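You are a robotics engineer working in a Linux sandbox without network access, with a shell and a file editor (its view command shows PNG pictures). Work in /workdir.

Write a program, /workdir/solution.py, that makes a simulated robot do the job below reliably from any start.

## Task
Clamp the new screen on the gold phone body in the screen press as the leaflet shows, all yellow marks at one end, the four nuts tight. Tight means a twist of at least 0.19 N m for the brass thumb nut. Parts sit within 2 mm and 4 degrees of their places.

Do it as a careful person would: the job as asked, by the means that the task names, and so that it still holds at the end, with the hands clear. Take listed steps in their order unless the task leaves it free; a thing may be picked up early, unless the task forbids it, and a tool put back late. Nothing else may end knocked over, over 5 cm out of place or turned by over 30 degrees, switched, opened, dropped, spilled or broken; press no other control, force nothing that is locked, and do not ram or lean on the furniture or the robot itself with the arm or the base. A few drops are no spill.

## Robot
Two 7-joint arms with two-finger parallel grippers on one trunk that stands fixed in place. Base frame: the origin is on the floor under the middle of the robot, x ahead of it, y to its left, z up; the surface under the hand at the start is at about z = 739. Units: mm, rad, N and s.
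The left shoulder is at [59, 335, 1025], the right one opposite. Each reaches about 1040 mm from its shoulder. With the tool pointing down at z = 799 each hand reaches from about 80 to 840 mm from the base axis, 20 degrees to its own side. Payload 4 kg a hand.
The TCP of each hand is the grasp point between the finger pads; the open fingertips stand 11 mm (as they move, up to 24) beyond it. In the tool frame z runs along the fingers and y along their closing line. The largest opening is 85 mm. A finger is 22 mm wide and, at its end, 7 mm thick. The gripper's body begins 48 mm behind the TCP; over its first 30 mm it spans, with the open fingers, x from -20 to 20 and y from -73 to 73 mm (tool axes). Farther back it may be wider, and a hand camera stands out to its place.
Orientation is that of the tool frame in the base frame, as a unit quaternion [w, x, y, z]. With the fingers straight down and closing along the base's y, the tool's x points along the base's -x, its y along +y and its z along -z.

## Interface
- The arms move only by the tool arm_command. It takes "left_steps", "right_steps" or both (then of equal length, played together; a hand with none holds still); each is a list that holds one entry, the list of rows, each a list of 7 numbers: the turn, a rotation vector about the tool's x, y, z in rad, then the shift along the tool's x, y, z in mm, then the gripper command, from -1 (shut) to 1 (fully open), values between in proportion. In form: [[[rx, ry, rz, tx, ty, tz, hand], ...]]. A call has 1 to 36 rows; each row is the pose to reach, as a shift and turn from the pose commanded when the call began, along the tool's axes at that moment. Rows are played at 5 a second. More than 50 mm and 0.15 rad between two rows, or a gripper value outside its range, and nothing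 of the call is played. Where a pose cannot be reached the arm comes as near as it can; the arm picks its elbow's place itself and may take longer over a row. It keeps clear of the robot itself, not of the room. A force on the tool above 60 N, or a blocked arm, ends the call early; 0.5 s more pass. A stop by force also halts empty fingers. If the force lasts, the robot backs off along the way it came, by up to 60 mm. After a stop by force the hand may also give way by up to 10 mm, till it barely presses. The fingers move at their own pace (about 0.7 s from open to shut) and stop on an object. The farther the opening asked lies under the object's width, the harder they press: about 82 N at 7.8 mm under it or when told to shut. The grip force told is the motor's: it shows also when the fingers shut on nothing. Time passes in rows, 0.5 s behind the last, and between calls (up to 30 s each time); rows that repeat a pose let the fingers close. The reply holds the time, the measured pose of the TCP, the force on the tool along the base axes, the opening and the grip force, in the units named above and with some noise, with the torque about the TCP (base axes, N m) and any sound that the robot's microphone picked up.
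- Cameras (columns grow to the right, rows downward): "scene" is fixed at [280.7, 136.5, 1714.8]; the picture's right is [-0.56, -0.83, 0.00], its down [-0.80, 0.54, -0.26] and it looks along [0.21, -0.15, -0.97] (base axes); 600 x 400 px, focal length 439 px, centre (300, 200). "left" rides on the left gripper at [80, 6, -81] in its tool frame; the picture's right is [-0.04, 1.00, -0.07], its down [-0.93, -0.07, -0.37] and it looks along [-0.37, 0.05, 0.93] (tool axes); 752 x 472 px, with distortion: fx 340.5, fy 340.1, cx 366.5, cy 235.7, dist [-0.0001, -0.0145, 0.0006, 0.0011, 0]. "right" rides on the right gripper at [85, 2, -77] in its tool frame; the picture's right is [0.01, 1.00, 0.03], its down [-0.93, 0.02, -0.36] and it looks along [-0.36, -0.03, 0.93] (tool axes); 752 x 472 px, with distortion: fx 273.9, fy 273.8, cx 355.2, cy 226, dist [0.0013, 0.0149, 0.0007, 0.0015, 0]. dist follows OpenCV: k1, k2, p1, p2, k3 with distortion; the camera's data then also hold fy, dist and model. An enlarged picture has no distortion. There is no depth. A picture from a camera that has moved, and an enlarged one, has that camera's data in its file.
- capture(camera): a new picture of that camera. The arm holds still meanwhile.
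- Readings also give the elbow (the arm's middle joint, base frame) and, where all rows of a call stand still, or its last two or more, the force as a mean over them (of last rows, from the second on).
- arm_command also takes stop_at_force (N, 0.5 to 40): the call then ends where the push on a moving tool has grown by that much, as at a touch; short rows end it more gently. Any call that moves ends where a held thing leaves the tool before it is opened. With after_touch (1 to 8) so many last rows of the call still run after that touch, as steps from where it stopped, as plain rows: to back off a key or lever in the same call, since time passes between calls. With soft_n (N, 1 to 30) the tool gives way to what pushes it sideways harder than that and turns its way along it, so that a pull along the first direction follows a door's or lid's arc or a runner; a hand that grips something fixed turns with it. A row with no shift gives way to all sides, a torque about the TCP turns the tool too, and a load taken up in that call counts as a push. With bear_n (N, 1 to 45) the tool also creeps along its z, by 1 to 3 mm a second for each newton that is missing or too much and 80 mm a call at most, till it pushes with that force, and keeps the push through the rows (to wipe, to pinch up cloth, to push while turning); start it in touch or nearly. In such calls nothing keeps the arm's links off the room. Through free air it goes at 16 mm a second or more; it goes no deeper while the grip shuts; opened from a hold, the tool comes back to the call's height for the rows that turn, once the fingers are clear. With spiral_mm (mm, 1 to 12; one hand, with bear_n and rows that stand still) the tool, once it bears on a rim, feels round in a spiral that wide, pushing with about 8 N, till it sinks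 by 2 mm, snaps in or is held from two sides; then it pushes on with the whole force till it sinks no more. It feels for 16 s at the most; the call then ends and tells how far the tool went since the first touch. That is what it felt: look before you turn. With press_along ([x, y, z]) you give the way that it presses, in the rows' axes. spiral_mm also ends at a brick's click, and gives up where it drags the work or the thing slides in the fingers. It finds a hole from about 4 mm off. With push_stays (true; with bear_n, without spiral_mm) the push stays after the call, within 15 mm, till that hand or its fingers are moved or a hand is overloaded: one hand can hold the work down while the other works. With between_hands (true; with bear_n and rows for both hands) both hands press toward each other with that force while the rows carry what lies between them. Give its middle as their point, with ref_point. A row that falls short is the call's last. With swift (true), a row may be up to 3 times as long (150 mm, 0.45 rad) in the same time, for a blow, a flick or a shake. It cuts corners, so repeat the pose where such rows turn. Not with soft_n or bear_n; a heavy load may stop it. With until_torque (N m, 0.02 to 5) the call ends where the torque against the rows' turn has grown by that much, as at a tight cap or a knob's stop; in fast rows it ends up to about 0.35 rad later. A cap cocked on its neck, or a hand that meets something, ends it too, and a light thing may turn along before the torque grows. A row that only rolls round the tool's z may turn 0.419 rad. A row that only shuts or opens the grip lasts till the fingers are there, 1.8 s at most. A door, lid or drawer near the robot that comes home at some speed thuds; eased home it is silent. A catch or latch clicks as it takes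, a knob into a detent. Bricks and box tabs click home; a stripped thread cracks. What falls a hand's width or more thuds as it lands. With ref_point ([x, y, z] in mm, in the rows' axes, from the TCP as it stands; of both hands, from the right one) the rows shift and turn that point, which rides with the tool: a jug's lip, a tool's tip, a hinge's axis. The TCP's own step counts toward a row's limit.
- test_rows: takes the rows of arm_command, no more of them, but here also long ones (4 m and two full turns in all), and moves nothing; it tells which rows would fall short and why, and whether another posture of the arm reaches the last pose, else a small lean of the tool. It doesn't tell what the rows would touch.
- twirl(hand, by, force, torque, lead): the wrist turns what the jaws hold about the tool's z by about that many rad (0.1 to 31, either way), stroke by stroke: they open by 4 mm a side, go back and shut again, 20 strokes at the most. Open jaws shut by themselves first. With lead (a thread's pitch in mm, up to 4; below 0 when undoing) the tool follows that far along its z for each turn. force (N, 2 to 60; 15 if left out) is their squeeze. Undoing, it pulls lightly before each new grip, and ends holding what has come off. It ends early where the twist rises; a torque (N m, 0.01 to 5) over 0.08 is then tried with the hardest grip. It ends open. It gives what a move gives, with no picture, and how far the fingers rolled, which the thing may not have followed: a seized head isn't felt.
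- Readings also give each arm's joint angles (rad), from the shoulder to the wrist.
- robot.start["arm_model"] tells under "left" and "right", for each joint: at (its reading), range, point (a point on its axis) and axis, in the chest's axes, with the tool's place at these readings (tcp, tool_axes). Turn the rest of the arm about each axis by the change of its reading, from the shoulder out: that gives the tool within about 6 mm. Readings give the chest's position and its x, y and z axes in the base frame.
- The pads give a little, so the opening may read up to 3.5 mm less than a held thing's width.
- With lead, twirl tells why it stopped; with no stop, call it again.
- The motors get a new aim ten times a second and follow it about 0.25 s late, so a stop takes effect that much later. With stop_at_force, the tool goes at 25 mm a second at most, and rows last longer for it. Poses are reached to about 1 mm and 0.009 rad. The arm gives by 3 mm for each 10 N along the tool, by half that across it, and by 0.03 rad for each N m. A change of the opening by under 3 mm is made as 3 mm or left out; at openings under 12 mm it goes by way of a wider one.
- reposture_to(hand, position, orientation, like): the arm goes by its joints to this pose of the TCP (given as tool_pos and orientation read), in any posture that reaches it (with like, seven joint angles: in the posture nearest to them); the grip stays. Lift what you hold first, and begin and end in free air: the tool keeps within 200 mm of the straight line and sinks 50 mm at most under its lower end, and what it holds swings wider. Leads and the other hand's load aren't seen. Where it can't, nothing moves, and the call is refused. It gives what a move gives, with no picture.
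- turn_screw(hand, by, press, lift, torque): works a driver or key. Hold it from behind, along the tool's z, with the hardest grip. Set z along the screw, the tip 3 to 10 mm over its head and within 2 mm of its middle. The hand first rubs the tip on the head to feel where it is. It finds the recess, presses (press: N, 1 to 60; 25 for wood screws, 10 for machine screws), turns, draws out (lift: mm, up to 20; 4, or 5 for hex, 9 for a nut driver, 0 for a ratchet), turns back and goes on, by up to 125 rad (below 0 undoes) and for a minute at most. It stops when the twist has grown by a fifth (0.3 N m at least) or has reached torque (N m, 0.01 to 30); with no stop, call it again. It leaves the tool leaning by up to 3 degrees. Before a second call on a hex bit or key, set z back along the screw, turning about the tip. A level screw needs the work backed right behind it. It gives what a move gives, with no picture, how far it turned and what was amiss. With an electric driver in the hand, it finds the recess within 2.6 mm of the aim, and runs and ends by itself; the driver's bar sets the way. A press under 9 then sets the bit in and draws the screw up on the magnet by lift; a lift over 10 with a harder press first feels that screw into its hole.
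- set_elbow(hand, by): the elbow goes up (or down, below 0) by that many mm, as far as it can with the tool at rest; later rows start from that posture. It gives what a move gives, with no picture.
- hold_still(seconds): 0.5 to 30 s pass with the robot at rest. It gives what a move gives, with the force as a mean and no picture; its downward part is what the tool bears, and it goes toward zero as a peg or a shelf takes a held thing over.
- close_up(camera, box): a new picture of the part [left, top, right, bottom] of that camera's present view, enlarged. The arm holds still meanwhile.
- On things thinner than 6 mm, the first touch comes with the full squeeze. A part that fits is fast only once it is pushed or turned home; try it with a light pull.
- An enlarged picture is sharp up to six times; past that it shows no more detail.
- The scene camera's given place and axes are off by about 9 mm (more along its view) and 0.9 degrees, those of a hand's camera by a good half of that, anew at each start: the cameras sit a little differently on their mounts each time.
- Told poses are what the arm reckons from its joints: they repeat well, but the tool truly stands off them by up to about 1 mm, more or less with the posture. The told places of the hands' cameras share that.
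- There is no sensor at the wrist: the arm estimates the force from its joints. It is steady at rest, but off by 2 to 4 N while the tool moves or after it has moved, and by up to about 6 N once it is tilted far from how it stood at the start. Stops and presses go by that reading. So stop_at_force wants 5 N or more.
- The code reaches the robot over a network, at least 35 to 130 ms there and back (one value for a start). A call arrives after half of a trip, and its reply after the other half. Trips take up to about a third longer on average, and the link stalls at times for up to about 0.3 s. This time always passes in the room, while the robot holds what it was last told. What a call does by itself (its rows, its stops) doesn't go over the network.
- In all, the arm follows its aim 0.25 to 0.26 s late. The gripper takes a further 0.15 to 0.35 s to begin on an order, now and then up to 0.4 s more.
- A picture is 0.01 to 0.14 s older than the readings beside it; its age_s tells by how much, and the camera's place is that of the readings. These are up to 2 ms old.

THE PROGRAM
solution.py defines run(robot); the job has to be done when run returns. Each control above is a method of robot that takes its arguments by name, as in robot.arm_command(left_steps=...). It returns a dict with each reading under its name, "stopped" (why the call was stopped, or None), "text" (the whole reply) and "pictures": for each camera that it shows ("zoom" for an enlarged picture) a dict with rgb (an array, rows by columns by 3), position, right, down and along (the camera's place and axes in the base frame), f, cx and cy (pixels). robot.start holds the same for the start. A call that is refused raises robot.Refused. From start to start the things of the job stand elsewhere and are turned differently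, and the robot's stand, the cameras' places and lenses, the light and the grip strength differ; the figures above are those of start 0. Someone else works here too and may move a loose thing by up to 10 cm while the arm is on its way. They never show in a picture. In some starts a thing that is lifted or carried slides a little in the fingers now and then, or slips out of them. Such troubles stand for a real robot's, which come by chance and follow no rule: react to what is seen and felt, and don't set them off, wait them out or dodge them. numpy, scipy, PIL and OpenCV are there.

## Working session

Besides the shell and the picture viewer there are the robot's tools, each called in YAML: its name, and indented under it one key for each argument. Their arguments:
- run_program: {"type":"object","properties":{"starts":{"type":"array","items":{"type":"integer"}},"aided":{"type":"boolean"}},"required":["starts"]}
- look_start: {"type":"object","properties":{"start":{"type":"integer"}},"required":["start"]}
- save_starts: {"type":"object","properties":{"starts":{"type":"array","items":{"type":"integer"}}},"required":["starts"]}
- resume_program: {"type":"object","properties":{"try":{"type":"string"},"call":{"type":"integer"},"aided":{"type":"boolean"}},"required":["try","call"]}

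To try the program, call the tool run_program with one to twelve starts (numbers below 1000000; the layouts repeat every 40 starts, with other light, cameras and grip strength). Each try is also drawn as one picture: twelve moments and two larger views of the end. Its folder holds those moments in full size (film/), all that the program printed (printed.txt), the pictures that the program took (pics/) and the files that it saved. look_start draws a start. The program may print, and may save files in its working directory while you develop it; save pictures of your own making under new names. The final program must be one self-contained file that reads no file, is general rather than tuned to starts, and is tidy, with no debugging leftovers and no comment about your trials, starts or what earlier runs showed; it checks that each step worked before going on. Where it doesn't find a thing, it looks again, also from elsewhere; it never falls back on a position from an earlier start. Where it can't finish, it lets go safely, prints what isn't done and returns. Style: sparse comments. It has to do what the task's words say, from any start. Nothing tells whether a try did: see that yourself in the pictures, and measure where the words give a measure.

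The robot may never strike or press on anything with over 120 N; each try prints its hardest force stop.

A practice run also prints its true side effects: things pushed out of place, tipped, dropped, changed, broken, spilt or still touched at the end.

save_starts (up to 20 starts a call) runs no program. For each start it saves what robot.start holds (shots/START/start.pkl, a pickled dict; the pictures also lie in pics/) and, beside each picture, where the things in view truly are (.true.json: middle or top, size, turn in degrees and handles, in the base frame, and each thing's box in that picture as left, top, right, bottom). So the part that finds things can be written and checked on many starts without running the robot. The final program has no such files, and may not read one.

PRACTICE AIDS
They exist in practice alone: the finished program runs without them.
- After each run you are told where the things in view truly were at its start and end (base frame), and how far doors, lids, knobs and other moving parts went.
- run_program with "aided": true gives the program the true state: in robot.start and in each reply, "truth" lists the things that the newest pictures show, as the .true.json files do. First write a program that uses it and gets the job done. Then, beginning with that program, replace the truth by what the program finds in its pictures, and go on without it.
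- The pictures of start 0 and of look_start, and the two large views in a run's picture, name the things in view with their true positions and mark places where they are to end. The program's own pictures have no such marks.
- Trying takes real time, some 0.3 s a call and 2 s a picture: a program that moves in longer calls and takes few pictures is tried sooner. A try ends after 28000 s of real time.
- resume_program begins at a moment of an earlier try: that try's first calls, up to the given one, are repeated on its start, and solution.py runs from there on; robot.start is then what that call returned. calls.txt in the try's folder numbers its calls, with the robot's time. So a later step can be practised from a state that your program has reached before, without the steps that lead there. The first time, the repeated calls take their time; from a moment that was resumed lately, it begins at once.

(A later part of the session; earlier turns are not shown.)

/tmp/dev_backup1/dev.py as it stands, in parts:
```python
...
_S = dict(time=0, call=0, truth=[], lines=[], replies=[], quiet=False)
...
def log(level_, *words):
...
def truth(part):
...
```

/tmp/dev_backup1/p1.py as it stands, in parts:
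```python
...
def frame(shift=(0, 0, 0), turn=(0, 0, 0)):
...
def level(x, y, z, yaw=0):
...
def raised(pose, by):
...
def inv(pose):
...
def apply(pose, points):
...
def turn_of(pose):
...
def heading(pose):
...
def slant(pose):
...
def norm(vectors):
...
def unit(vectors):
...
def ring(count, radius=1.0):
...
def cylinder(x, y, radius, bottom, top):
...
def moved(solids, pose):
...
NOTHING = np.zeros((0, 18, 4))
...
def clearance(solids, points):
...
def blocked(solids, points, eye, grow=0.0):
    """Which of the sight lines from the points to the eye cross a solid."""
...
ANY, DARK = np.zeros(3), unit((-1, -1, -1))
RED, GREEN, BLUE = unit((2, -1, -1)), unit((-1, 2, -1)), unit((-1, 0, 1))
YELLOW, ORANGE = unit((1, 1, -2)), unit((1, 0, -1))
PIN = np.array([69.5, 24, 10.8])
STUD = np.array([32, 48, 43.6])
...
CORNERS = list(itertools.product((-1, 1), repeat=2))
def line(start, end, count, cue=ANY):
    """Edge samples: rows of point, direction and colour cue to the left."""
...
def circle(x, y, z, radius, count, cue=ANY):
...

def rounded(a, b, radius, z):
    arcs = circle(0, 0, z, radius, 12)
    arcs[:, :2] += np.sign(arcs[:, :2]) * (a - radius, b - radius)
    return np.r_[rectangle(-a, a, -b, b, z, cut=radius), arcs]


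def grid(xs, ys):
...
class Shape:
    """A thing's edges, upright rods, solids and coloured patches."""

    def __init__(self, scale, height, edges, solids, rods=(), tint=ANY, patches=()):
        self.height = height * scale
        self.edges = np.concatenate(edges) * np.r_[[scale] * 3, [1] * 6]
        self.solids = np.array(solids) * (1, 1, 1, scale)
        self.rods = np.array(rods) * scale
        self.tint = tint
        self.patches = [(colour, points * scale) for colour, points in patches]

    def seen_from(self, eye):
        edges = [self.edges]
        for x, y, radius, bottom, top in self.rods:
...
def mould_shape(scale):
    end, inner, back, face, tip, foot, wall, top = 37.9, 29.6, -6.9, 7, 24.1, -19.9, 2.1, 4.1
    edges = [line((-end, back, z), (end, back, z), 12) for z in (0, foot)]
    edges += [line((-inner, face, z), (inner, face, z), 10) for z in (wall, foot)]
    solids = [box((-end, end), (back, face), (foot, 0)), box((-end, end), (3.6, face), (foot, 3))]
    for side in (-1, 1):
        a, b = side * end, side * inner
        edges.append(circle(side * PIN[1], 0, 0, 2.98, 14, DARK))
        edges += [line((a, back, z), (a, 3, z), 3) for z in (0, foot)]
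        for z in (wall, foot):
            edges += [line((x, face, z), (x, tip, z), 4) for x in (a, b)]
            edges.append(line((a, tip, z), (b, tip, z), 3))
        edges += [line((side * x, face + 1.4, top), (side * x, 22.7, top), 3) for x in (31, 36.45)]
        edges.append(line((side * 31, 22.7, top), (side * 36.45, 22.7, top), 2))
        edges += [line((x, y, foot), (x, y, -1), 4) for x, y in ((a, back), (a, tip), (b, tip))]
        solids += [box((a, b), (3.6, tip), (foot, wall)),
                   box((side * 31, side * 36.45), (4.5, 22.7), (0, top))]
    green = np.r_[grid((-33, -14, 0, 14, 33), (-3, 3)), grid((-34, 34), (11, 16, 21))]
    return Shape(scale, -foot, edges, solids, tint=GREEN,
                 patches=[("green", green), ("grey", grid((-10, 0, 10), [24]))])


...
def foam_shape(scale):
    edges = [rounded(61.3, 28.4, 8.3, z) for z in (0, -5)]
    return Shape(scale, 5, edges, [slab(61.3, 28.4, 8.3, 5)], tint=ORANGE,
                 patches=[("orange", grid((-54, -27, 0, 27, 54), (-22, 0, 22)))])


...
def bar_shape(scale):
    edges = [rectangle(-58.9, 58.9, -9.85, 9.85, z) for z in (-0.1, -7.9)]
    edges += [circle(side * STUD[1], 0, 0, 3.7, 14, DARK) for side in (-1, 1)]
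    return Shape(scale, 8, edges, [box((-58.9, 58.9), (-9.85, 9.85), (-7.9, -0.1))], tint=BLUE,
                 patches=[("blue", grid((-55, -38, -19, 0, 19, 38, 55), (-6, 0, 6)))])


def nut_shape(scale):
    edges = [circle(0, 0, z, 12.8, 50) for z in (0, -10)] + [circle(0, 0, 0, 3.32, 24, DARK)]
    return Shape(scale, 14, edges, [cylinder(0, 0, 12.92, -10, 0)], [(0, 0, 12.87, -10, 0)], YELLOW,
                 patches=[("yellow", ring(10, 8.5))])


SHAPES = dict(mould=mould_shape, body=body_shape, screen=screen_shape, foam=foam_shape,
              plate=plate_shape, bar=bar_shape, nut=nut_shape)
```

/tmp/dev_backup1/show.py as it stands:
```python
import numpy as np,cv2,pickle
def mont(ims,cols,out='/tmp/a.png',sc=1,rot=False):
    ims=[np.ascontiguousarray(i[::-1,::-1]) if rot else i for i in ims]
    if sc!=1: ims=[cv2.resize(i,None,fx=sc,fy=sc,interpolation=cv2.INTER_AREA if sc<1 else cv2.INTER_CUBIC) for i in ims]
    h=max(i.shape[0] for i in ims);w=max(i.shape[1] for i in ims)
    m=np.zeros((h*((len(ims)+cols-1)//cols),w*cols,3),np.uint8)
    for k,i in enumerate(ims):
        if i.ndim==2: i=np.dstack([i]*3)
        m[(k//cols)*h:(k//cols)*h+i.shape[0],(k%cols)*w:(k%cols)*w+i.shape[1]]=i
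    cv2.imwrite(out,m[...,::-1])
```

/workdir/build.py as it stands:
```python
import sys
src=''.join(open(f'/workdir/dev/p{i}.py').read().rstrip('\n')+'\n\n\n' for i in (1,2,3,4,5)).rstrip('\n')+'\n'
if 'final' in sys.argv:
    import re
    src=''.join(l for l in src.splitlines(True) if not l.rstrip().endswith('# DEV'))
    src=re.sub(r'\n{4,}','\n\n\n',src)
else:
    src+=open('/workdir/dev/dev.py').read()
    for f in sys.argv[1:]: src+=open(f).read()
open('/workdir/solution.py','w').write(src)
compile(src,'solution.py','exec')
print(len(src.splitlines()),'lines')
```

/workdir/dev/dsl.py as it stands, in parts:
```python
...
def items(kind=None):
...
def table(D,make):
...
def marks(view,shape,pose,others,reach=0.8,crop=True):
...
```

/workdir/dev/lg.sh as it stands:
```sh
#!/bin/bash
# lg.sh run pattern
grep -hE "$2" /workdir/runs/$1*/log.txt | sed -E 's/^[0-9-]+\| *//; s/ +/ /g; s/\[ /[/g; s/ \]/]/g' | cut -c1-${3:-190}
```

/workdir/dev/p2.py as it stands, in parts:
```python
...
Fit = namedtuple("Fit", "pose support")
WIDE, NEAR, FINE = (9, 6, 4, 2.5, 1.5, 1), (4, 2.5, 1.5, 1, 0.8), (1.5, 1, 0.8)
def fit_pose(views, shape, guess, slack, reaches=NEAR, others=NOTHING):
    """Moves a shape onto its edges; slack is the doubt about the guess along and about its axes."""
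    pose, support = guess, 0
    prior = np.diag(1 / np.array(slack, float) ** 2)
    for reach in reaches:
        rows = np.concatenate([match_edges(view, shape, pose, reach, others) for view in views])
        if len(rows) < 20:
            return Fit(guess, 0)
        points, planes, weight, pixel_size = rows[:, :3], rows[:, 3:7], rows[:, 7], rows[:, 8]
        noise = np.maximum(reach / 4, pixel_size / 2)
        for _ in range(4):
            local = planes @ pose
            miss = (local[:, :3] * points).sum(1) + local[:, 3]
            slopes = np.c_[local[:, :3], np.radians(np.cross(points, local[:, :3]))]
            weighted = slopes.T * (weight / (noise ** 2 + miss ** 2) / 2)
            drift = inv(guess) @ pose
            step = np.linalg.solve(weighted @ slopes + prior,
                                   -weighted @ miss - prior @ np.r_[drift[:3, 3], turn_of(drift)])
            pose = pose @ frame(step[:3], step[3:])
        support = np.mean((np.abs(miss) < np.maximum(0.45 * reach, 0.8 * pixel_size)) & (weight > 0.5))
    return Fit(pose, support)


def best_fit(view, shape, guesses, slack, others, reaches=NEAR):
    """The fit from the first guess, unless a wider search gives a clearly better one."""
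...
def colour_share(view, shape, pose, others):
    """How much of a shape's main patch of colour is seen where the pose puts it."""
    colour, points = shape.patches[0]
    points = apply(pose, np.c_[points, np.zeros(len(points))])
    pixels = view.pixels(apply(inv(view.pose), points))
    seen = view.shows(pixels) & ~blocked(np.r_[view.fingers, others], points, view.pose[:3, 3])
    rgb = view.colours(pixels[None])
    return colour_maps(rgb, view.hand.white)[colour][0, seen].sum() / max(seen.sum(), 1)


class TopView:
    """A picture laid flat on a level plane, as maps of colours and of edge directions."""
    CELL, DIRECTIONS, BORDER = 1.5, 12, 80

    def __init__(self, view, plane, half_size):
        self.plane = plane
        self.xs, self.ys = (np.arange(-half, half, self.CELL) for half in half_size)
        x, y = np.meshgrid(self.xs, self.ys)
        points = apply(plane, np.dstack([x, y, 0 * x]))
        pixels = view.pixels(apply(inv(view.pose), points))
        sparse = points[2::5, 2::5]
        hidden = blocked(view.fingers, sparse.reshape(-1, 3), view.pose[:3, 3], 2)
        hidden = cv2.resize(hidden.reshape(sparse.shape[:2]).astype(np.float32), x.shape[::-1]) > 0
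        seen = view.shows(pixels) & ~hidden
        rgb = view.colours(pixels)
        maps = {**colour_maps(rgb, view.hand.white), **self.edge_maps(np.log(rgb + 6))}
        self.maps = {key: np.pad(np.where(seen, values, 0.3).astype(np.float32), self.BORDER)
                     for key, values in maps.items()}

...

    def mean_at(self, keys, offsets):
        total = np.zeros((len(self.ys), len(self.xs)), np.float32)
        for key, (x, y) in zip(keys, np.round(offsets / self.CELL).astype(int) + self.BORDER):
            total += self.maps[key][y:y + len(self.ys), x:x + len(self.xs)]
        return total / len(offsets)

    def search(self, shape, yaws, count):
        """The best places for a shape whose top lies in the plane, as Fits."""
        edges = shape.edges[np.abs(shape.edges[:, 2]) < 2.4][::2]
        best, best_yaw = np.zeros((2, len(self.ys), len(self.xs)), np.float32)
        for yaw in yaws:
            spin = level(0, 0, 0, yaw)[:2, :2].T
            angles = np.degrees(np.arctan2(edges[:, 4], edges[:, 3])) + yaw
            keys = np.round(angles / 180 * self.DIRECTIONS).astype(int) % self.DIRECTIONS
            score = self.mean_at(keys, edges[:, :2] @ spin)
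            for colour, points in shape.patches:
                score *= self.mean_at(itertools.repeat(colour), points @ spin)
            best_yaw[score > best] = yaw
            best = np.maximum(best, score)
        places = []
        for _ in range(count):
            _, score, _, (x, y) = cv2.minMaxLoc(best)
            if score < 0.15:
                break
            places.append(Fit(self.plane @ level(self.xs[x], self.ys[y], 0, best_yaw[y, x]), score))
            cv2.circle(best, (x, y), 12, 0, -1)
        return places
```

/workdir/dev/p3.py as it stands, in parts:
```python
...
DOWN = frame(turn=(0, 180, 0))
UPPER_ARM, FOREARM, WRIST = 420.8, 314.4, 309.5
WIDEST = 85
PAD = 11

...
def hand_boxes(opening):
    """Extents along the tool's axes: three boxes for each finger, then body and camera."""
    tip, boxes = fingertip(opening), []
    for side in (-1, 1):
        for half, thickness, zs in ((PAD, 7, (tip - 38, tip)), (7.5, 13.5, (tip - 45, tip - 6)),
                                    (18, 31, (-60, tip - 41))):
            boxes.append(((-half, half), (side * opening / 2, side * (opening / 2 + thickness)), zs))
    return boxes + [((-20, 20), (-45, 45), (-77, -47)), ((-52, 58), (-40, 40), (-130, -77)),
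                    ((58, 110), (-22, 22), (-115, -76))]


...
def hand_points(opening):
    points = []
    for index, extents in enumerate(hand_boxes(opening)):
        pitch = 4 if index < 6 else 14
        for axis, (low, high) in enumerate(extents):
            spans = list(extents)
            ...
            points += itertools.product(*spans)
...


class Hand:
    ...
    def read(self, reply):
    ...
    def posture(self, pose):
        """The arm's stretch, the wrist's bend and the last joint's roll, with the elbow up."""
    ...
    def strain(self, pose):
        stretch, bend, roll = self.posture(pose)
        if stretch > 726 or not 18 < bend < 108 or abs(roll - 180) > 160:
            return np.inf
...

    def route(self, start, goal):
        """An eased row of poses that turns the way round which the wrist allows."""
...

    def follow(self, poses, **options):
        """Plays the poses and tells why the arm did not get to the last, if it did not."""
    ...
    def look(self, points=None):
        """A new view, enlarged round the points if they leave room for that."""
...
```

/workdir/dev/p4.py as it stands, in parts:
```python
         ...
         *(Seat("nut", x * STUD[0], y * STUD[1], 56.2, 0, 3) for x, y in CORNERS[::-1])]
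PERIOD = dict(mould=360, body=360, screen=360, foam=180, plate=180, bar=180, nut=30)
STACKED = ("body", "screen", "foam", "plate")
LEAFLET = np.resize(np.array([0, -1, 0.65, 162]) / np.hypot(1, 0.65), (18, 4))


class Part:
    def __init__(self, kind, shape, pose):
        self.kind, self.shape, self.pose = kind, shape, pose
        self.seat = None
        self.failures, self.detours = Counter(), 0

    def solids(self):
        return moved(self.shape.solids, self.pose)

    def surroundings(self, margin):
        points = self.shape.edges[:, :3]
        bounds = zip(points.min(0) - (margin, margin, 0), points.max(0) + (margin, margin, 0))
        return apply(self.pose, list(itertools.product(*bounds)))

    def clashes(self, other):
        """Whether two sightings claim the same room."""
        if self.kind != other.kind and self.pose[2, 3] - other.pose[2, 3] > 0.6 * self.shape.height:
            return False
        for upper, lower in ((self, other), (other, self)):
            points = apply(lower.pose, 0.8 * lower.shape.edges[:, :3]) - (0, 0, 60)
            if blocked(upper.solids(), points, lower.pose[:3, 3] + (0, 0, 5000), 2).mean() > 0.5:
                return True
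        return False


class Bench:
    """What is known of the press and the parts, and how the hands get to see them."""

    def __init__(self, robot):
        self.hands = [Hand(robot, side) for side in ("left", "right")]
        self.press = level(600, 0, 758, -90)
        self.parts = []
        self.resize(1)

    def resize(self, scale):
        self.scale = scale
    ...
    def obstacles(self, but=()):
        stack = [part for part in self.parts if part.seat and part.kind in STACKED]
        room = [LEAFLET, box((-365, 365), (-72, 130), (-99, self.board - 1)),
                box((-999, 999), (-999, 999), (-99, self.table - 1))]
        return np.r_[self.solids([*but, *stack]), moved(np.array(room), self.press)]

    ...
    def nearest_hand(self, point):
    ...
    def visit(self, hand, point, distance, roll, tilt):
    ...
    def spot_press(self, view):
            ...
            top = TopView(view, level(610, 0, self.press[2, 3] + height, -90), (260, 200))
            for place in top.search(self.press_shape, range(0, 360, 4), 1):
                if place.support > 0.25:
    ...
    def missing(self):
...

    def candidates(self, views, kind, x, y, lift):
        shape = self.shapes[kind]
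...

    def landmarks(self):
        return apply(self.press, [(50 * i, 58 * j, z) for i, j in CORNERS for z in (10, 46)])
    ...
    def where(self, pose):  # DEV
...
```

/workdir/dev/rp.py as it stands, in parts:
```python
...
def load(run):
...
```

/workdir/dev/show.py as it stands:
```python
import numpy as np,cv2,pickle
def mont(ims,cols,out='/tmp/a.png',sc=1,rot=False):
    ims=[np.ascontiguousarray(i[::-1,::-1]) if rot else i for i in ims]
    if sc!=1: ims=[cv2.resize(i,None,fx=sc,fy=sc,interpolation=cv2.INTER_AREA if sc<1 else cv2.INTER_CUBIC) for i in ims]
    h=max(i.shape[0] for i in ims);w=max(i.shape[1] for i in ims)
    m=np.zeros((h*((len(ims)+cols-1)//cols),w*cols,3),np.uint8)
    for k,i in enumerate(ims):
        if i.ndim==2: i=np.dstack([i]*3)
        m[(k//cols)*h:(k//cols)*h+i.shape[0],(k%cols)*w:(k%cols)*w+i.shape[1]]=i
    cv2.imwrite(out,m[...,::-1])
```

View /tmp/m.png

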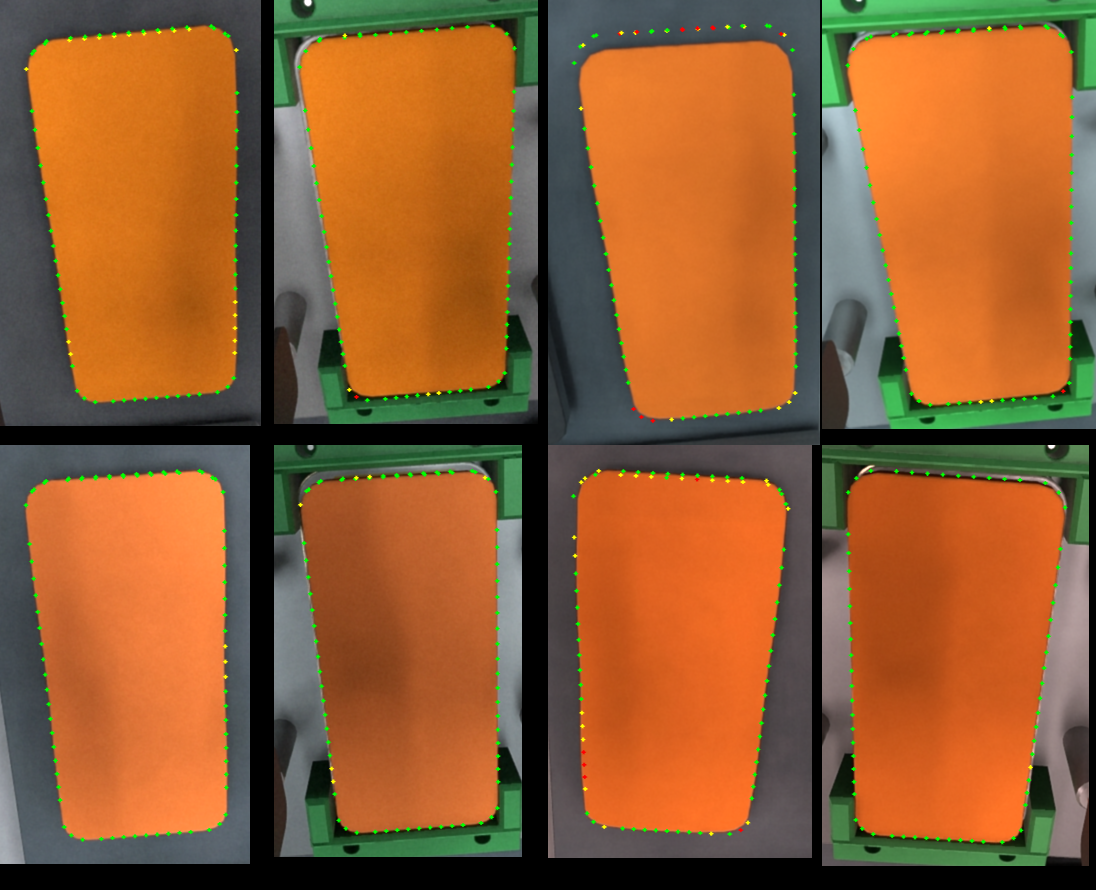

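```bash
cd /workdir && grep -n "agreement >=" dev/p2.py && ls /tmp/ds && dev/lg.sh 014_start1 'foam|bunched' 170 | head -30
```

```text
77:    peaks = (middle > before) & (middle >= after) & (agreement >= -0.3 * norm(relative))[:, 1:-1]
013_start3.pkl
014_start1.pkl
014_start17.pkl
014_start19.pkl
014_start2.pkl
17 27.8 cand foam (179.6 -25.2 -5.3 y-0.0 s1.6) 0.99 0.95
17 27.8 cand foam (199.3 -25.3 -0.6 y-0.1 s3.2) 0.58 0.68
17 27.8 cand foam (163.9 -25.2 -0.1 y-180.0 s2.2) 0.56 0.68
17 27.8 cand foam (179.6 -25.2 -4.8 y-0.1 s1.9) 0.98 0.95
17 27.8 cand foam (199.1 -25.3 -0.1 y0.0 s3.3) 0.57 0.67
17 27.8 cand foam (163.9 -25.2 -0.0 y-179.9 s2.2) 0.56 0.69
17 27.8 found foam (179.6 -25.2 -5.3 y-0.0 s1.6) 0.94 T[-1.7 -0.7 -0.3] yaw -94.0/-93 tilt 0
123 240.8 plan foam 2.8 right tilt -0 lean 0 w 61/72 [0. -0. 12.86] rolls [282, 295]
126 247.6 locate foam (184.6 -23.7 -1.1 y0.5 s0.7) 0.67 c1.00 [4.25 0.6 2.51] [0.16 2.24 0.03] T[-1.4 -4.7 2.4] yaw -94.0/-93 tilt 0
132 260.2 bunched 23.2 [-4.5 0. 7.6] T[1.6 -3.7 -6.6] yaw -94.0/-93 tilt 10
136 265.2 sight foam c0.56 T[0.7 2.8 -7.4] yaw -93.0/-93 tilt 11
138 267.8 sight foam c0.56 T[0.2 2.2 -7.7] yaw -93.0/-93 tilt 10
139 271.3 down foam [0.15 0.2 -0.82] [0.8 -0.7 0.6]
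145 277.7 locate foam (0.8 -0.9 24.2 y0.7 s1.3) 0.90 c1.00 [-0.06 -0.45 0.7] [-0.32 1.36 0.24] T[-0.5 -0.8 0.8] yaw -93.0/-93 tilt 0
145 277.7 placed foam off [-0.07 -0.46 0.75] [-0.32 1.36 0.22]
17 27.8 cand foam (183.9 -24.9 -1.3 y0.1 s1.4) 0.98 0.99
17 27.8 cand foam (155.7 -24.9 -0.7 y-180.0 s3.2) 0.46 0.57
17 27.8 cand foam (201.3 -24.9 -1.5 y-0.1 s2.1) 0.45 0.65
17 27.8 cand foam (183.9 -24.9 -1.3 y0.1 s1.4) 0.98 0.99
17 27.8 cand foam (156.1 -24.9 -0.5 y180.0 s3.7) 0.50 0.57
17 27.8 cand foam (206.9 -24.9 -1.1 y-0.1 s2.2) 0.45 0.61
17 27.8 found foam (183.9 -24.9 -1.3 y0.1 s1.4) 0.97 T[1.7 0.1 1.5] yaw -96.0/-96 tilt 0
17 28.4 cand foam (172.7 -24.9 -1.4 y-0.0 s1.0) 0.98 0.98
17 28.4 cand foam (199.9 -24.8 -0.7 y0.1 s4.3) 0.54 0.62
17 28.4 cand foam (154.2 -24.9 -0.2 y180.0 s2.3) 0.52 0.61
17 28.4 cand foam (172.7 -24.9 -1.4 y-0.0 s1.0) 0.98 0.98
17 28.4 cand foam (199.9 -24.8 -0.8 y0.0 s4.6) 0.56 0.62
17 28.4 cand foam (154.9 -24.9 -0.9 y180.0 s0.7) 0.55 0.62
17 28.4 found foam (172.7 -24.9 -1.4 y-0.0 s1.0) 0.96 T[-0.1 -0.1 -0.1] yaw -84.0/-84 tilt 0
111 190.9 plan foam 5.9 right tilt 7 lean 0 w 54/64 [2.48 0. 16.34] rolls [102, 117]
```

```bash
cd /workdir && dev/lg.sh 014_start1/ 'found|cand foam' 150 | head -20; python - <<'EOF'
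import sys;sys.path.insert(0,'/workdir/dev')
from rp import *
d,R,F=load('014_start1');print(d,sorted(F)[:22])
EOF
```

```text
/workdir/runs/014_start1 [3, 5, 7, 9, 11, 13, 15, 17, 20, 22, 24, 26, 28, 30, 32, 34, 36, 42, 44, 49, 56, 58]grep: /workdir/runs/014_start1/*/log.txt: No such file or directory
```

```bash
cd /workdir && rm -rf /tmp/dev_backup2 && cp -r dev /tmp/dev_backup2 && python - <<'EOF'
def sub(f,*pairs):
    s=open(f).read()
    for a,b in pairs:
        assert s.count(a)==1,(f,a,s.count(a))
        s=s.replace(a,b)
    open(f,'w').write(s)
open('/workdir/dev/ed.py','w').write('''def sub(f,*pairs):
    s=open(f).read()
    for a,b in pairs:
        assert s.count(a)==1,(f,a,s.count(a))
        s=s.replace(a,b)
    open(f,'w').write(s)
def between(f,a,b,new):
    s=open(f).read();i=s.index(a);j=s.index(b,i) if b else len(s)
    open(f,'w').write(s[:i]+new+s[j:])
''')
sub('dev/p1.py',
('''    """A thing's edges, upright rods, solids and coloured patches."""

    def __init__(self, scale, height, edges, solids, rods=(), tint=ANY, patches=()):
        self.height = height * scale
''','''    """A thing's edges, upright rods, solids and coloured patches; a limp one has some give."""

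    def __init__(self, scale, height, edges, solids, rods=(), tint=ANY, patches=(), give=0):
        def sunk(points, depth):
            return scale * np.c_[points, np.full(len(points), -depth)]

        self.height, self.tint, self.give = height * scale, tint, give
'''),
('''        self.tint = tint
        self.patches = [(colour, points * scale) for colour, points in patches]
''','''        self.patches = [(colour, sunk(points, tint.any() * height / 3)) for colour, points in patches]
        self.core = np.concatenate([sunk(points, height / 2) for _, points in patches])
'''),
('''        edges.append(circle(side * PIN[1], 0, 0, 2.98, 14, DARK))
''','''        edges.append(bore(side * PIN[1], 2.98, foot, 14))
'''),
('''for x, y in ((a, back), (a, tip), (b, tip))]''','''for x, y in ((a, back), (a, tip), (b, tip))]'''),
('''    return Shape(scale, -foot, edges, solids, tint=GREEN,
                 patches=[("green", green), ("grey", grid((-10, 0, 10), [24]))])''',
'''    return Shape(scale, -foot, edges, solids, tint=GREEN, patches=[("green", green)])'''),
('''def rounded(a, b, radius, z):''','''def bore(x, radius, bottom, count):
    return np.r_[circle(x, 0, 0, radius, count, DARK), circle(x, 0, bottom, radius, count, -DARK)]


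def rounded(a, b, radius, z):'''),
('''tint=ORANGE,
                 patches''','''tint=ORANGE, give=1.6,
                 patches'''),
('''    edges += [circle(side * STUD[1], 0, 0, 3.7, 14, DARK) for side in (-1, 1)]
''','''    edges += [bore(side * STUD[1], 3.75, -8, 14) for side in (-1, 1)]
    edges += [line((58.9 * i, 9.85 * j, -8), (58.9 * i, 9.85 * j, 0), 2) for i, j in CORNERS]
'''),
('''    edges = [circle(0, 0, z, 12.8, 50) for z in (0, -10)] + [circle(0, 0, 0, 3.32, 24, DARK)]
    return Shape(scale, 14, edges, [cylinder(0, 0, 12.92, -10, 0)], [(0, 0, 12.87, -10, 0)], YELLOW,
                 patches=[("yellow", ring(10, 8.5))])''',
'''    edges = [circle(0, 0, z, 12.8, 50) for z in (0, -10)]
    edges += [circle(0, 0, -14, 6.65, 24), bore(0, 3.32, -14, 24)]
    rods = [(0, 0, 12.87, -10, 0), (0, 0, 6.65, -14, -10)]
    return Shape(scale, 14, edges, [cylinder(*rod) for rod in rods], rods, YELLOW,
                 patches=[("yellow", ring(10, 8.5))])'''))
sub('dev/p2.py',
('''    for reach in reaches:
        rows''','''    for reach in np.maximum(reaches, shape.give):
        rows'''),
('''    points = apply(pose, np.c_[points, np.zeros(len(points))])
''','''    points = apply(pose, points)
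'''),
('''    CELL, DIRECTIONS, BORDER = 1.5, 12, 80

    def __init__(self, view, plane, half_size):
        self.plane = plane
''','''    CELL, DIRECTIONS, BORDER = 1.5, 12, 80

    def __init__(self, view, plane, half_size, ignored=NOTHING):
        eye = view.pose[:3, 3]
        self.plane, self.eye = plane, apply(inv(plane), eye)
'''),
('''        hidden = blocked(view.fingers, sparse.reshape(-1, 3), view.pose[:3, 3], 2)
''','''        hidden = blocked(np.r_[view.fingers, ignored], 2 * sparse.reshape(-1, 3) - eye, eye, 2)
'''))
import sys;sys.path.insert(0,'dev')
from ed import between
between('dev/p2.py','    def mean_at(',None,'''    def mean_at(self, keys, offsets):
        total = np.zeros((len(self.ys), len(self.xs)), np.float32)
        cells = np.clip(np.round(offsets / self.CELL).astype(int) + self.BORDER, 0, 2 * self.BORDER)
        for key, (x, y) in zip(keys, cells.tolist()):
            total += self.maps[key][y:y + len(self.ys), x:x + len(self.xs)]
        return total / len(offsets)

    def scores(self, shape, edges, pose):
        """How well the shape matches at each shift from a pose in the plane's frame."""
        def flat(points):
            sight = apply(pose, points) - self.eye
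            return self.eye[:2] - sight[:, :2] * self.eye[2] / sight[:, 2:]

        spots = flat(edges[:, :3])
        dx, dy = (flat(edges[:, :3] + edges[:, 3:6]) - spots).T
        keys = np.round(np.arctan2(dy, dx) / np.pi * self.DIRECTIONS).astype(int) % self.DIRECTIONS
        scores = self.mean_at(keys.tolist(), spots)
        for colour, points in shape.patches:
            scores *= self.mean_at(itertools.repeat(colour), flat(points))
        return scores

    def find_level(self, shape, yaws, count):
        """The best places for a shape whose top lies in the plane, as Fits."""
        edges = shape.edges[np.abs(shape.edges[:, 2]) < 2.4][::2]
        best, best_yaw = np.zeros((2, len(self.ys), len(self.xs)), np.float32)
        for yaw in yaws:
            scores = self.scores(shape, edges, level(0, 0, 0, yaw))
            best_yaw[scores > best] = yaw
            best = np.maximum(best, scores)
        for _ in range(count):
            _, score, _, (x, y) = cv2.minMaxLoc(best)
            if score > 0.15:
                yield Fit(self.plane @ level(self.xs[x], self.ys[y], 0, best_yaw[y, x]), score)
            cv2.circle(best, (x, y), 12, 0, -1)

    def find_tumbled(self, shape, attitudes):
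        """The best place for each attitude of a shape whose middle lies in the plane, as Fits."""
        for attitude in attitudes:
            pose = attitude @ frame((0, 0, shape.height / 2))
            edges = shape.edges[::2]
            edges = edges[~blocked(shape.solids, edges[:, :3], apply(inv(pose), self.eye), -0.25)]
            _, score, _, (x, y) = cv2.minMaxLoc(self.scores(shape, edges, pose))
            yield Fit(self.plane @ level(self.xs[x], self.ys[y], 0) @ pose, score)
''')
EOF
sed -i 's/top.search(self.press_shape/top.find_level(self.press_shape/' dev/p4.py; python build.py
cat > /tmp/a.py <<'EOF'
import sys;sys.path.insert(0,'/workdir/dev')
from dsl import *
for k in SHAPES: print(k,table(list(items(k)),SHAPES[k]))
for k in ('foam','bar','plate'):
  for d in items(k):
    if d['mode']!='locate': continue
    S._S['truth']=d['truth'];sh=SHAPES[k](d['scale']);g=level(*d['guess'][:3,3],heading(d['guess']))
    f=best_fit(d['view'],sh,[g@frame((x,0,0)) for x in(0,-6,6)],(5,5,1.5,.3,.3,5),d['others'])
    print(k,d['run'],d['call'],'%.2f c%.2f'%(f.support,colour_share(d['view'],sh,f.pose,d['others']) if d['white'] is not None else 0),'%.1f'%slant(f.pose),truth(Part(k,sh,f.pose))[:18],'was',truth(Part(k,sh,d['pose']))[:18],'guess',truth(Part(k,sh,g))[:18])
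EOF
python /tmp/a.py
```

```text
1437 lines
mould locate n13 sup 0.98/1.00 sl 0.2 seat n8 sup 0.95/0.98 sl 0.3 sight n22 sup 0.90/0.95 sl 0.5
body locate n6 sup 0.95/0.96 sl 0.2 seat n4 sup 0.96/0.97 sl 0.2 sight n10 sup 0.92/0.97 sl 0.3
screen locate n16 sup 0.63/0.68 sl 0.3 seat n3 sup 0.94/0.95 sl 0.3 sight n15 sup 0.94/0.96 sl 0.5
foam locate n5 sup 0.84/1.00 sl 0.5 seat n3 sup 0.98/0.98 sl 0.3
plate locate n7 sup 0.92/0.96 sl 1.0 seat n3 sup 0.92/0.92 sl 0.4 sight n10 sup 0.86/0.89 sl 0.6
bar locate n14 sup 0.64/0.93 sl 2.3 seat n5 sup 0.87/0.92 sl 0.5 sight n21 sup 0.87/0.94 sl 0.7
nut locate n20 sup 0.93/0.95 sl 0.3 seat n8 sup 0.93/0.98 sl 0.3 sight n24 sup 0.92/0.96 sl 0.5
foam 013_start3 97 0.97 c0.00 0.4 T[ 0.3  0.  -2.7]  was T[ 0.4 -0.1 -0.9]  guess T[ 0.2  0.3 -2.1] 
foam 013_start3 115 1.00 c0.00 0.1 T[ 0.2 -0.6 -1.2]  was T[ 0.2 -0.9 -0.6]  guess T[ 0.1 -0.6 -1.9] 
foam 014_start1 126 0.89 c1.00 0.1 T[-1.3 -3.7  1.9]  was T[-1.4 -4.7  2.4]  guess T[-1.7 -0.6 -0.3] 
foam 014_start19 115 1.00 c1.00 0.0 T[-0.1  0.3 -0.6]  was T[-0.1  0.3 -0.5]  guess T[-0.1 -0.  -0.1] 
foam 014_start2 118 0.90 c1.00 0.1 T[0.1 3.  1.6] yaw was T[-0.3 -0.4  0.7]  guess T[-0.2  0.  -1.6] 
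bar 013_start3 147 0.99 c0.00 0.2 T[-1.4 -0.1  0.5]  was T[-1.3 -0.   0.7]  guess T[-1.3  0.8  1.5] 
bar 013_start3 159 0.96 c0.00 0.0 T[-0.3  0.2  1.6]  was T[-0.3  0.2  1.7]  guess T[-0.7  0.7  1.7] 
bar 013_start3 162 0.89 c0.00 0.3 T[-0.9 -0.8 -2.1]  was T[-0.7 -0.7 -1.6]  guess T[-1.1 -0.9 -1.4] 
bar 013_start3 174 0.94 c0.00 0.0 T[-0.5 -1.  -0.8]  was T[-0.4 -1.  -0.9]  guess T[-1.3 -1.6 -0.6] 
bar 014_start1 161 0.89 c1.00 0.4 T[-1.8 -0.2 -0.3]  was T[-2.  -0.1 -0.9]  guess T[-1.4 -0.5  0.5] 
bar 014_start1 176 0.92 c1.00 0.1 T[ 0.1 -0.  -1.3]  was T[ 0.1  0.  -1.3]  guess T[ 0.4 -0.4 -1.2] 
bar 014_start19 151 1.00 c1.00 0.2 T[ 0.1  0.3 -1.5]  was T[ 0.1  0.6 -1.6]  guess T[ 0.  -0.2 -2.6] 
bar 014_start19 200 1.00 c1.00 0.3 T[ 0.6 -0.9 -0.6]  was T[ 0.9 -1.2  0.9]  guess T[-0.  -0.6  1.5] 
bar 014_start19 215 0.97 c1.00 0.3 T[-0.5 -0.2 -1.6]  was T[-0.5 -0.  -1.7]  guess T[ 0.2 -0.3 -1.3] 
bar 014_start2 153 0.86 c1.00 0.4 T[-1.  -0.5 -0.8]  was T[-1.3 -0.6 -1.8]  guess T[-0.6 -0.7 -1.2] 
bar 014_start2 163 0.75 c1.00 0.1 T[-0.7 -0.4 -0.4]  was T[-0.5 -0.1 -0.8]  guess T[-0.4 -0.3 -0.6] 
bar 014_start2 169 0.75 c1.00 0.2 T[-1.2 -0.8 -2.3]  was T[-1.4 -0.5 -3.2]  guess T[-0.5 -1.4 -1.8] 
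bar 014_start2 175 0.67 c0.33 0.3 T[-1.3  6.8 -5. ]  was T[-1.5  2.7 -3.8]  guess T[-1.3  1.2 -3.2] 
bar 014_start2 206 0.96 c1.00 0.2 T[-0.3  0.7 -0.6]  was T[-0.2  1.  -1. ]  guess T[-0.3  1.2  0.3] 
plate 013_start3 118 0.81 c0.00 0.2 T[-0.8 -1.   0.5]  was T[-0.8 -1.1 -0.3]  guess T[-0.9 -0.9 -0.2] 
plate 013_start3 130 0.95 c0.00 0.0 T[-0.2  0.8  1.6]  was T[-0.2  1.5  1.6]  guess T[ 0.4 -0.3  0.2] 
plate 013_start3 132 0.93 c0.00 0.4 T[0.1 1.7 1.8] yaw was T[0.1 2.7 1.7] yaw guess T[-0.2  1.5  1.6] 
plate 013_start3 145 0.96 c0.00 0.4 T[-0.2  1.1  1.5]  was T[-0.2  1.1  1.3]  guess T[0.6 0.5 0.3] yaw
plate 014_start1 147 0.97 c1.00 0.2 T[-1.6  0.2 -0.5]  was T[-1.6  0.2 -1. ]  guess T[-0.8  0.8 -1.1] 
plate 014_start19 137 0.94 c1.00 0.2 T[ 0.2 -0.5 -1.9]  was T[ 0.2 -0.4 -2.1]  guess T[ 0.5 -1.2 -2.6] 
plate 014_start2 139 0.99 c0.90 0.4 T[-0.6 -1.6 -1. ]  was T[-0.6 -1.9 -1.8]  guess T[ 0.9 -0.7 -1.2] 
```

```bash
cd /workdir && cat > /tmp/a.py <<'EOF'
import sys;sys.path.insert(0,'/workdir/dev')
from dsl import *
ims=[]
for d in items('foam'):
    if d['mode']!='locate': continue
    S._S['truth']=d['truth'];g=level(*d['guess'][:3,3],heading(d['guess']))
    print(d['run'],d['scale'],[(t['size'],t['centre']) for t in d['truth'] if 'foam' in t['name']],d['press'][2,3])
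    for give in(1.6,2.5):
      sh=foam_shape(d['scale']);sh.give=give
      for x in(0,-6,6):
        f=fit_pose([d['view']],sh,g@frame((x,0,0)),(5,5,1.5,.3,.3,5),NEAR,d['others'])
        print('  ',give,x,'%.2f'%f.support,truth(Part('foam',sh,f.pose))[:18],end='')
        if x==0 and d['run'] in('014_start1','014_start2'): ims.append(marks(d['view'],sh,f.pose,d['others'],give))
      print()
mont(ims,4,'/tmp/m.png')
EOF
python /tmp/a.py
```

```text
013_start3 1.0472044302783432 [([128.0, 59.0, 5.0], [524.0, -228.0, 764.0])] 768.273119614501
   1.6 0 0.97 T[ 0.3  0.  -2.7]    1.6 -6 0.67 T[ 0.3  5.9 -0.3]    1.6 6 0.99 T[ 0.3  0.  -2.7] 
   2.5 0 1.00 T[ 0.4 -0.3 -1.8]    2.5 -6 0.61 T[0.4 5.4 1.1] yaw   2.5 6 1.00 T[ 0.4 -0.3 -1.8] 
013_start3 1.0472044302783432 [([128.0, 59.0, 5.0], [546.0, -48.0, 789.0])] 768.273119614501
   1.6 0 1.00 T[ 0.2 -0.6 -1.2]    1.6 -6 1.00 T[ 0.2 -0.6 -1.2]    1.6 6 1.00 T[ 0.2 -0.6 -1.2] 
   2.5 0 1.00 T[ 0.  -0.8 -0.6]    2.5 -6 1.00 T[ 0.  -0.8 -0.6]    2.5 6 1.00 T[ 0.  -0.8 -0.5] 
014_start1 1.075424583446856 [([132.0, 61.0, 5.0], [647.0, -256.0, 743.0])] 750.5229427751358
   1.6 0 0.76 T[-1.4 -0.7 -1.3]    1.6 -6 0.75 T[-0.8  4.9  2.7]    1.6 6 0.89 T[-1.3 -3.7  1.9] 
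   2.5 0 0.90 T[-1.3 -1.  -0.4]    2.5 -6 0.63 T[-0.8  4.3  3.5]    2.5 6 0.77 T[-1.3 -4.6  3. ] 
014_start19 0.9497091660386504 [([117.0, 54.0, 5.0], [619.0, -69.0, 763.0])] 766.5469203466242
   1.6 0 1.00 T[-0.1  0.3 -0.6]    1.6 -6 1.00 T[-0.1  0.3 -0.6]    1.6 6 0.62 T[ 0.5 -5.4 -0.1] 
   2.5 0 1.00 T[-0.2  0.7  0.4]    2.5 -6 1.00 T[-0.2  0.7  0.4]    2.5 6 0.49 T[ 0.4 -4.9  1.1] 
014_start2 1.0582397654176838 [([130.0, 60.0, 5.0], [614.0, -271.0, 759.0])] 765.6210932187372
   1.6 0 0.72 T[-0.1 -1.  -1.6]    1.6 -6 0.90 T[0.1 3.  1.6] yaw   1.6 6 0.72 T[-0.1 -1.  -1.7] 
   2.5 0 0.94 T[-0.1 -0.6 -0.9]    2.5 -6 0.77 T[0.1 2.1 1.5] yaw   2.5 6 0.94 T[-0.1 -0.7 -0.9] 
```

View /tmp/m.png

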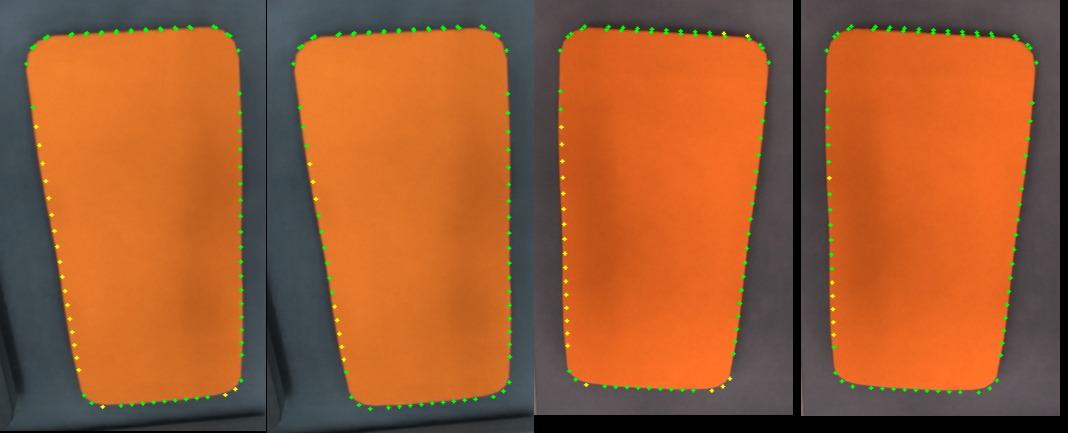

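```bash
cd /workdir && python - <<'EOF'
import sys;sys.path.insert(0,'dev')
from ed import *
sub('dev/p1.py',('give=1.6','give=2.5'))
sub('dev/p3.py',
('''then body and camera."""''','''then body, camera and wrist."""'''),
('''                    ((58, 110), (-22, 22), (-115, -76))]''','''                    ((58, 110), (-22, 22), (-115, -76)), ((-50, 50), (-50, 50), (-200, -150))]'''),
('''        pitch = 4 if index < 6 else 14
''','''        pitch = 4 if index < 6 else 14
'''))
between('dev/p3.py','    def route(','    def follow(','''    def drawn_in(self, pose, stretch):
        wrist = apply(pose, (0, 0, -WRIST)) - self.shoulder
        return frame(unit(wrist * (1, 1, 0)) * min(0, stretch - norm(wrist))) @ pose

    def route(self, start, goal):
        """An eased row of poses within reach that turns the way round which the wrist allows."""
        yaws = [heading(pose @ DOWN) for pose in (start, goal)]
        leans = [turn_of(level(0, 0, 0, -yaw) @ pose @ DOWN) for yaw, pose in zip(yaws, (start, goal))]
        stretches, _, rolls = zip(self.posture(start), self.posture(goal))
        rolled = self.sign * (rolls[1] - (self.roll if start is self.aim else rolls[0]))
        spin = (yaws[1] - yaws[0] + 180) % 360 - 180
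        shift, swing = goal[:3, 3] - start[:3, 3], leans[1] - leans[0]
        if abs(spin) > 8 or norm(shift[:2]) > 40:
            spin += 360 * round((rolled - spin) / 360)
        rows = max(norm(shift) / 45, (abs(spin) + norm(swing)) / 7.8, norm(swing) / 5.5)
        for count in itertools.count(max(0, int(np.ceil(rows - 1.4)))):
            pace = np.r_[0.5, np.ones(count), 0.6, 0.25, 0.05]
            poses = [level(*start[:3, 3] + share * shift, yaws[0] + share * spin)
                     @ frame(turn=leans[0] + share * swing) @ DOWN for share in np.cumsum(pace) / pace.sum()]
            poses = [self.drawn_in(pose, max(STRETCH - 3, *stretches)) for pose in poses]
            if norm(np.diff([start, *poses], axis=0)[:, :3, 3]).max() < 48:
                return poses

''')
sub('dev/p3.py',
('UPPER_ARM, FOREARM, WRIST = 420.8, 314.4, 309.5\n','UPPER_ARM, FOREARM, WRIST = 420.8, 314.4, 309.5\nSTRETCH = 726\n'),
('stretch > 726 or','stretch > STRETCH or'))

between('dev/p4.py','PERIOD = dict','class Bench','''PERIOD = dict(mould=360, body=360, screen=360, foam=180, plate=180, bar=180, nut=30)
LEAFLET = np.resize(np.array([0, -1, 0.65, 162]) / np.hypot(1, 0.65), (18, 4))


def attitudes(kind):
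    """The ways in which a part may lie after a fall."""
    yaws, pitches, rolls = range(0, PERIOD[kind], 5), range(-30, 31, 10), range(-45, 46, 15)
    if kind == "bar":
        rolls = range(0, 180, 20)
    elif kind == "mould":
        yaws, pitches, rolls = range(0, 360, 8), (-90, -36, -18, 0, 18, 36, 90), range(0, 360, 18)
    elif kind == "nut":
        yaws, pitches, rolls = range(0, 360, 15), [0], range(0, 181, 15)
    return [level(0, 0, 0, yaw) @ frame(turn=(0, pitch, 0)) @ frame(turn=(roll, 0, 0))
            for yaw, pitch, roll in itertools.product(yaws, pitches, rolls)]


class Part:
    def __init__(self, kind, shape, pose):
        """Of the poses that look alike, it takes the most upright, and for a nut one with a level x."""
        if PERIOD[kind] == 180 and pose[2, 2] < 0:
            pose = pose @ frame((0, 0, -shape.height), (180, 0, 0))
        if kind == "nut" and slant(pose) > 10:
            pose = pose @ level(0, 0, 0, np.degrees(np.arctan2(-pose[2, 0], pose[2, 1])))
        self.kind, self.shape, self.pose = kind, shape, pose
        self.seat = None

    def solids(self):
        return moved(self.shape.solids, self.pose)

    def outline(self):
        return apply(self.pose, self.shape.edges[:, :3])

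    def surroundings(self, margin):
        points = self.shape.edges[:, :3]
        bounds = zip(points.min(0) - (margin, margin, 0), points.max(0) + (margin, margin, 0))
        return apply(self.pose, list(itertools.product(*bounds)))


''')
sub('dev/p4.py',
('''        stack = [part for part in self.parts if part.seat and part.kind in STACKED]
''',''),
('self.solids([*but, *stack])','self.solids(but)'))
between('dev/p4.py','    def candidates(','    def landmarks(','''    def vacant(self, part):
        return clearance(self.solids(), apply(part.pose, part.shape.core)) > 0.7

    def twins(self, kind):
        return np.concatenate([NOTHING, *(part.solids() for part in self.parts if part.kind == kind)])

    def candidates(self, views, kind, x, y, lift):
        """Pairs of merit and part, for parts that lie level at about that height over the board."""
        shape = self.shapes[kind]
        plane = self.press @ level(x, y, self.board + shape.height + lift)
        yaws, count = ([0], 5) if kind == "nut" else (range(0, PERIOD[kind], 4), 3)
        for view in views:
            for pose, score in TopView(view, plane, (215, 130), self.twins(kind)).find_level(shape, yaws, count):
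                support = 0.5
                if score > 0.6:
                    pose, support = fit_pose(views, shape, pose, (5, 5, 6, 0.3, 0.3, 5))
                log(2, "  cand", kind, self.where(pose), "%.2f %.2f" % (score, support))  # DEV
                yield score * max(support, 0.5), Part(kind, shape, pose)

    def search(self, x, y, lifts):
        """Looks for the missing parts round a point of the press frame, and returns all candidates."""
        hand = self.nearest_hand(apply(self.press, (3 * x, y, 0)))
        roll = 45 if hand.roll < 180 else 310
        views = [hand.look() for side in (-45, 45)
                 if self.visit(hand, apply(self.press, (x - side * hand.sign, y, 0)), 310, roll, -10)]
        found = [each for kind, lift in itertools.product(self.missing(), lifts)
                 for each in self.candidates(views, kind, x, y, lift)]
        for merit, part in sorted(found, key=lambda each: -each[0]):
            if merit > 0.65 and self.missing()[part.kind] and self.vacant(part):
                self.parts.append(part)
                log(1, "found", part.kind, self.where(part.pose), "%.2f" % merit, truth(part))  # DEV
        return found

    def tumbled_guesses(self, views, kind, spot):
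        """Rough poses of a part that lies anyhow round a spot on the board."""
        lifts = (10, 26, 42) if norm((spot - self.press)[:2, 3]) < 170 else (10,)
        for view, lift in itertools.product(views[::2], lifts):
            top = TopView(view, raised(spot, lift), (110, 110), self.twins(kind))
            places = sorted(top.find_tumbled(self.shapes[kind], attitudes(kind)), key=lambda fit: -fit.support)
            yield [place.pose for place in places[:15] if place.support > 0.3]

    def inspect(self, suspect):
        """Looks from three sides for a part near the suspected pose, however it lies."""
        kind, shape, others = suspect.kind, suspect.shape, self.solids()
        spot = self.press @ level(*apply(inv(self.press), suspect.pose[:3, 3])[:2], self.board)
        region = apply(spot, np.c_[ring(8, 125), np.zeros(8)])
        hand = self.nearest_hand(spot[:3, 3])
        rolls = (45, 45, 125) if hand.roll < 180 else (310, 310, 230)
        views = [hand.look(region) for roll, tilt in zip(rolls, (-20, 15, 10))
                 if self.visit(hand, spot[:3, 3], 240, roll, tilt)]
        if len(views) < 2:
            return
        most, best = 0.6 if kind == "foam" else 0.75, None
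        for guesses in itertools.chain([[suspect.pose]], self.tumbled_guesses(views, kind, spot)):
            for guess in guesses:
                pose, support = fit_pose(views, shape, guess, (6, 6, 6, 10, 10, 10), WIDE[1:], others)
                share = np.mean([colour_share(view, shape, pose, others) for view in views])
                merit, part = support * min(1, share / 0.7), Part(kind, shape, pose)
                log(3, "  try", kind, self.where(guess), self.where(pose), "%.2f %.2f" % (support, share), self.vacant(part))  # DEV
                if merit > most and self.vacant(part):
                    most, best = merit, part
            if most > 0.9:
                break
        log(1, "inspect", kind, self.where(suspect.pose), len(views), "%.2f" % most, *([self.where(best.pose), truth(best)] if best else []))  # DEV
        if best:
            self.parts.append(best)

    def survey(self, *hints):
        """Searches the bench, first round the hints, and takes a closer look at doubtful finds."""
        spots = [apply(inv(self.press), point)[:2] for point in hints]
        found, inspected = [], []
        for x, y in [*spots, (0, 20), (-240, 0), (240, 0), (-150, -150), (150, -150)]:
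            if self.missing():
                found += self.search(x, y, (2, 16, 30))
        for _, part in sorted(found, key=lambda each: -each[0]):
            fresh = all(each.kind != part.kind or norm((each.pose - part.pose)[:2, 3]) > 70 for each in inspected)
            if fresh and self.missing()[part.kind] and len(inspected) < 6:
                inspected.append(part)
                self.inspect(part)

    def find_again(self, part):
        self.parts.remove(part)
        self.inspect(part)
        self.survey(part.pose[:3, 3])

    def on_press(self, part):
        return all(np.abs(apply(inv(self.press), part.pose[:3, 3])[:2]) < (100, 70))

    def loose(self, kind):
        return [part for part in self.parts if part.kind == kind and not part.seat]

    def free_places(self, part, attitude):
        """Places for the part on the table in front of the board."""
        points, others = part.shape.edges[::4, :3], self.solids([part])
        height = self.table - apply(attitude, points)[:, 2].min()
        places = [level(x, -145, height, yaw) @ attitude
                  for x in (-160, -80, 0, 80, 160) for yaw in range(0, 360, 45)]
        return [place for place in places if clearance(others, apply(self.press @ place, points)) > 30]

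''')
EOF
```

```text
(no output)
```

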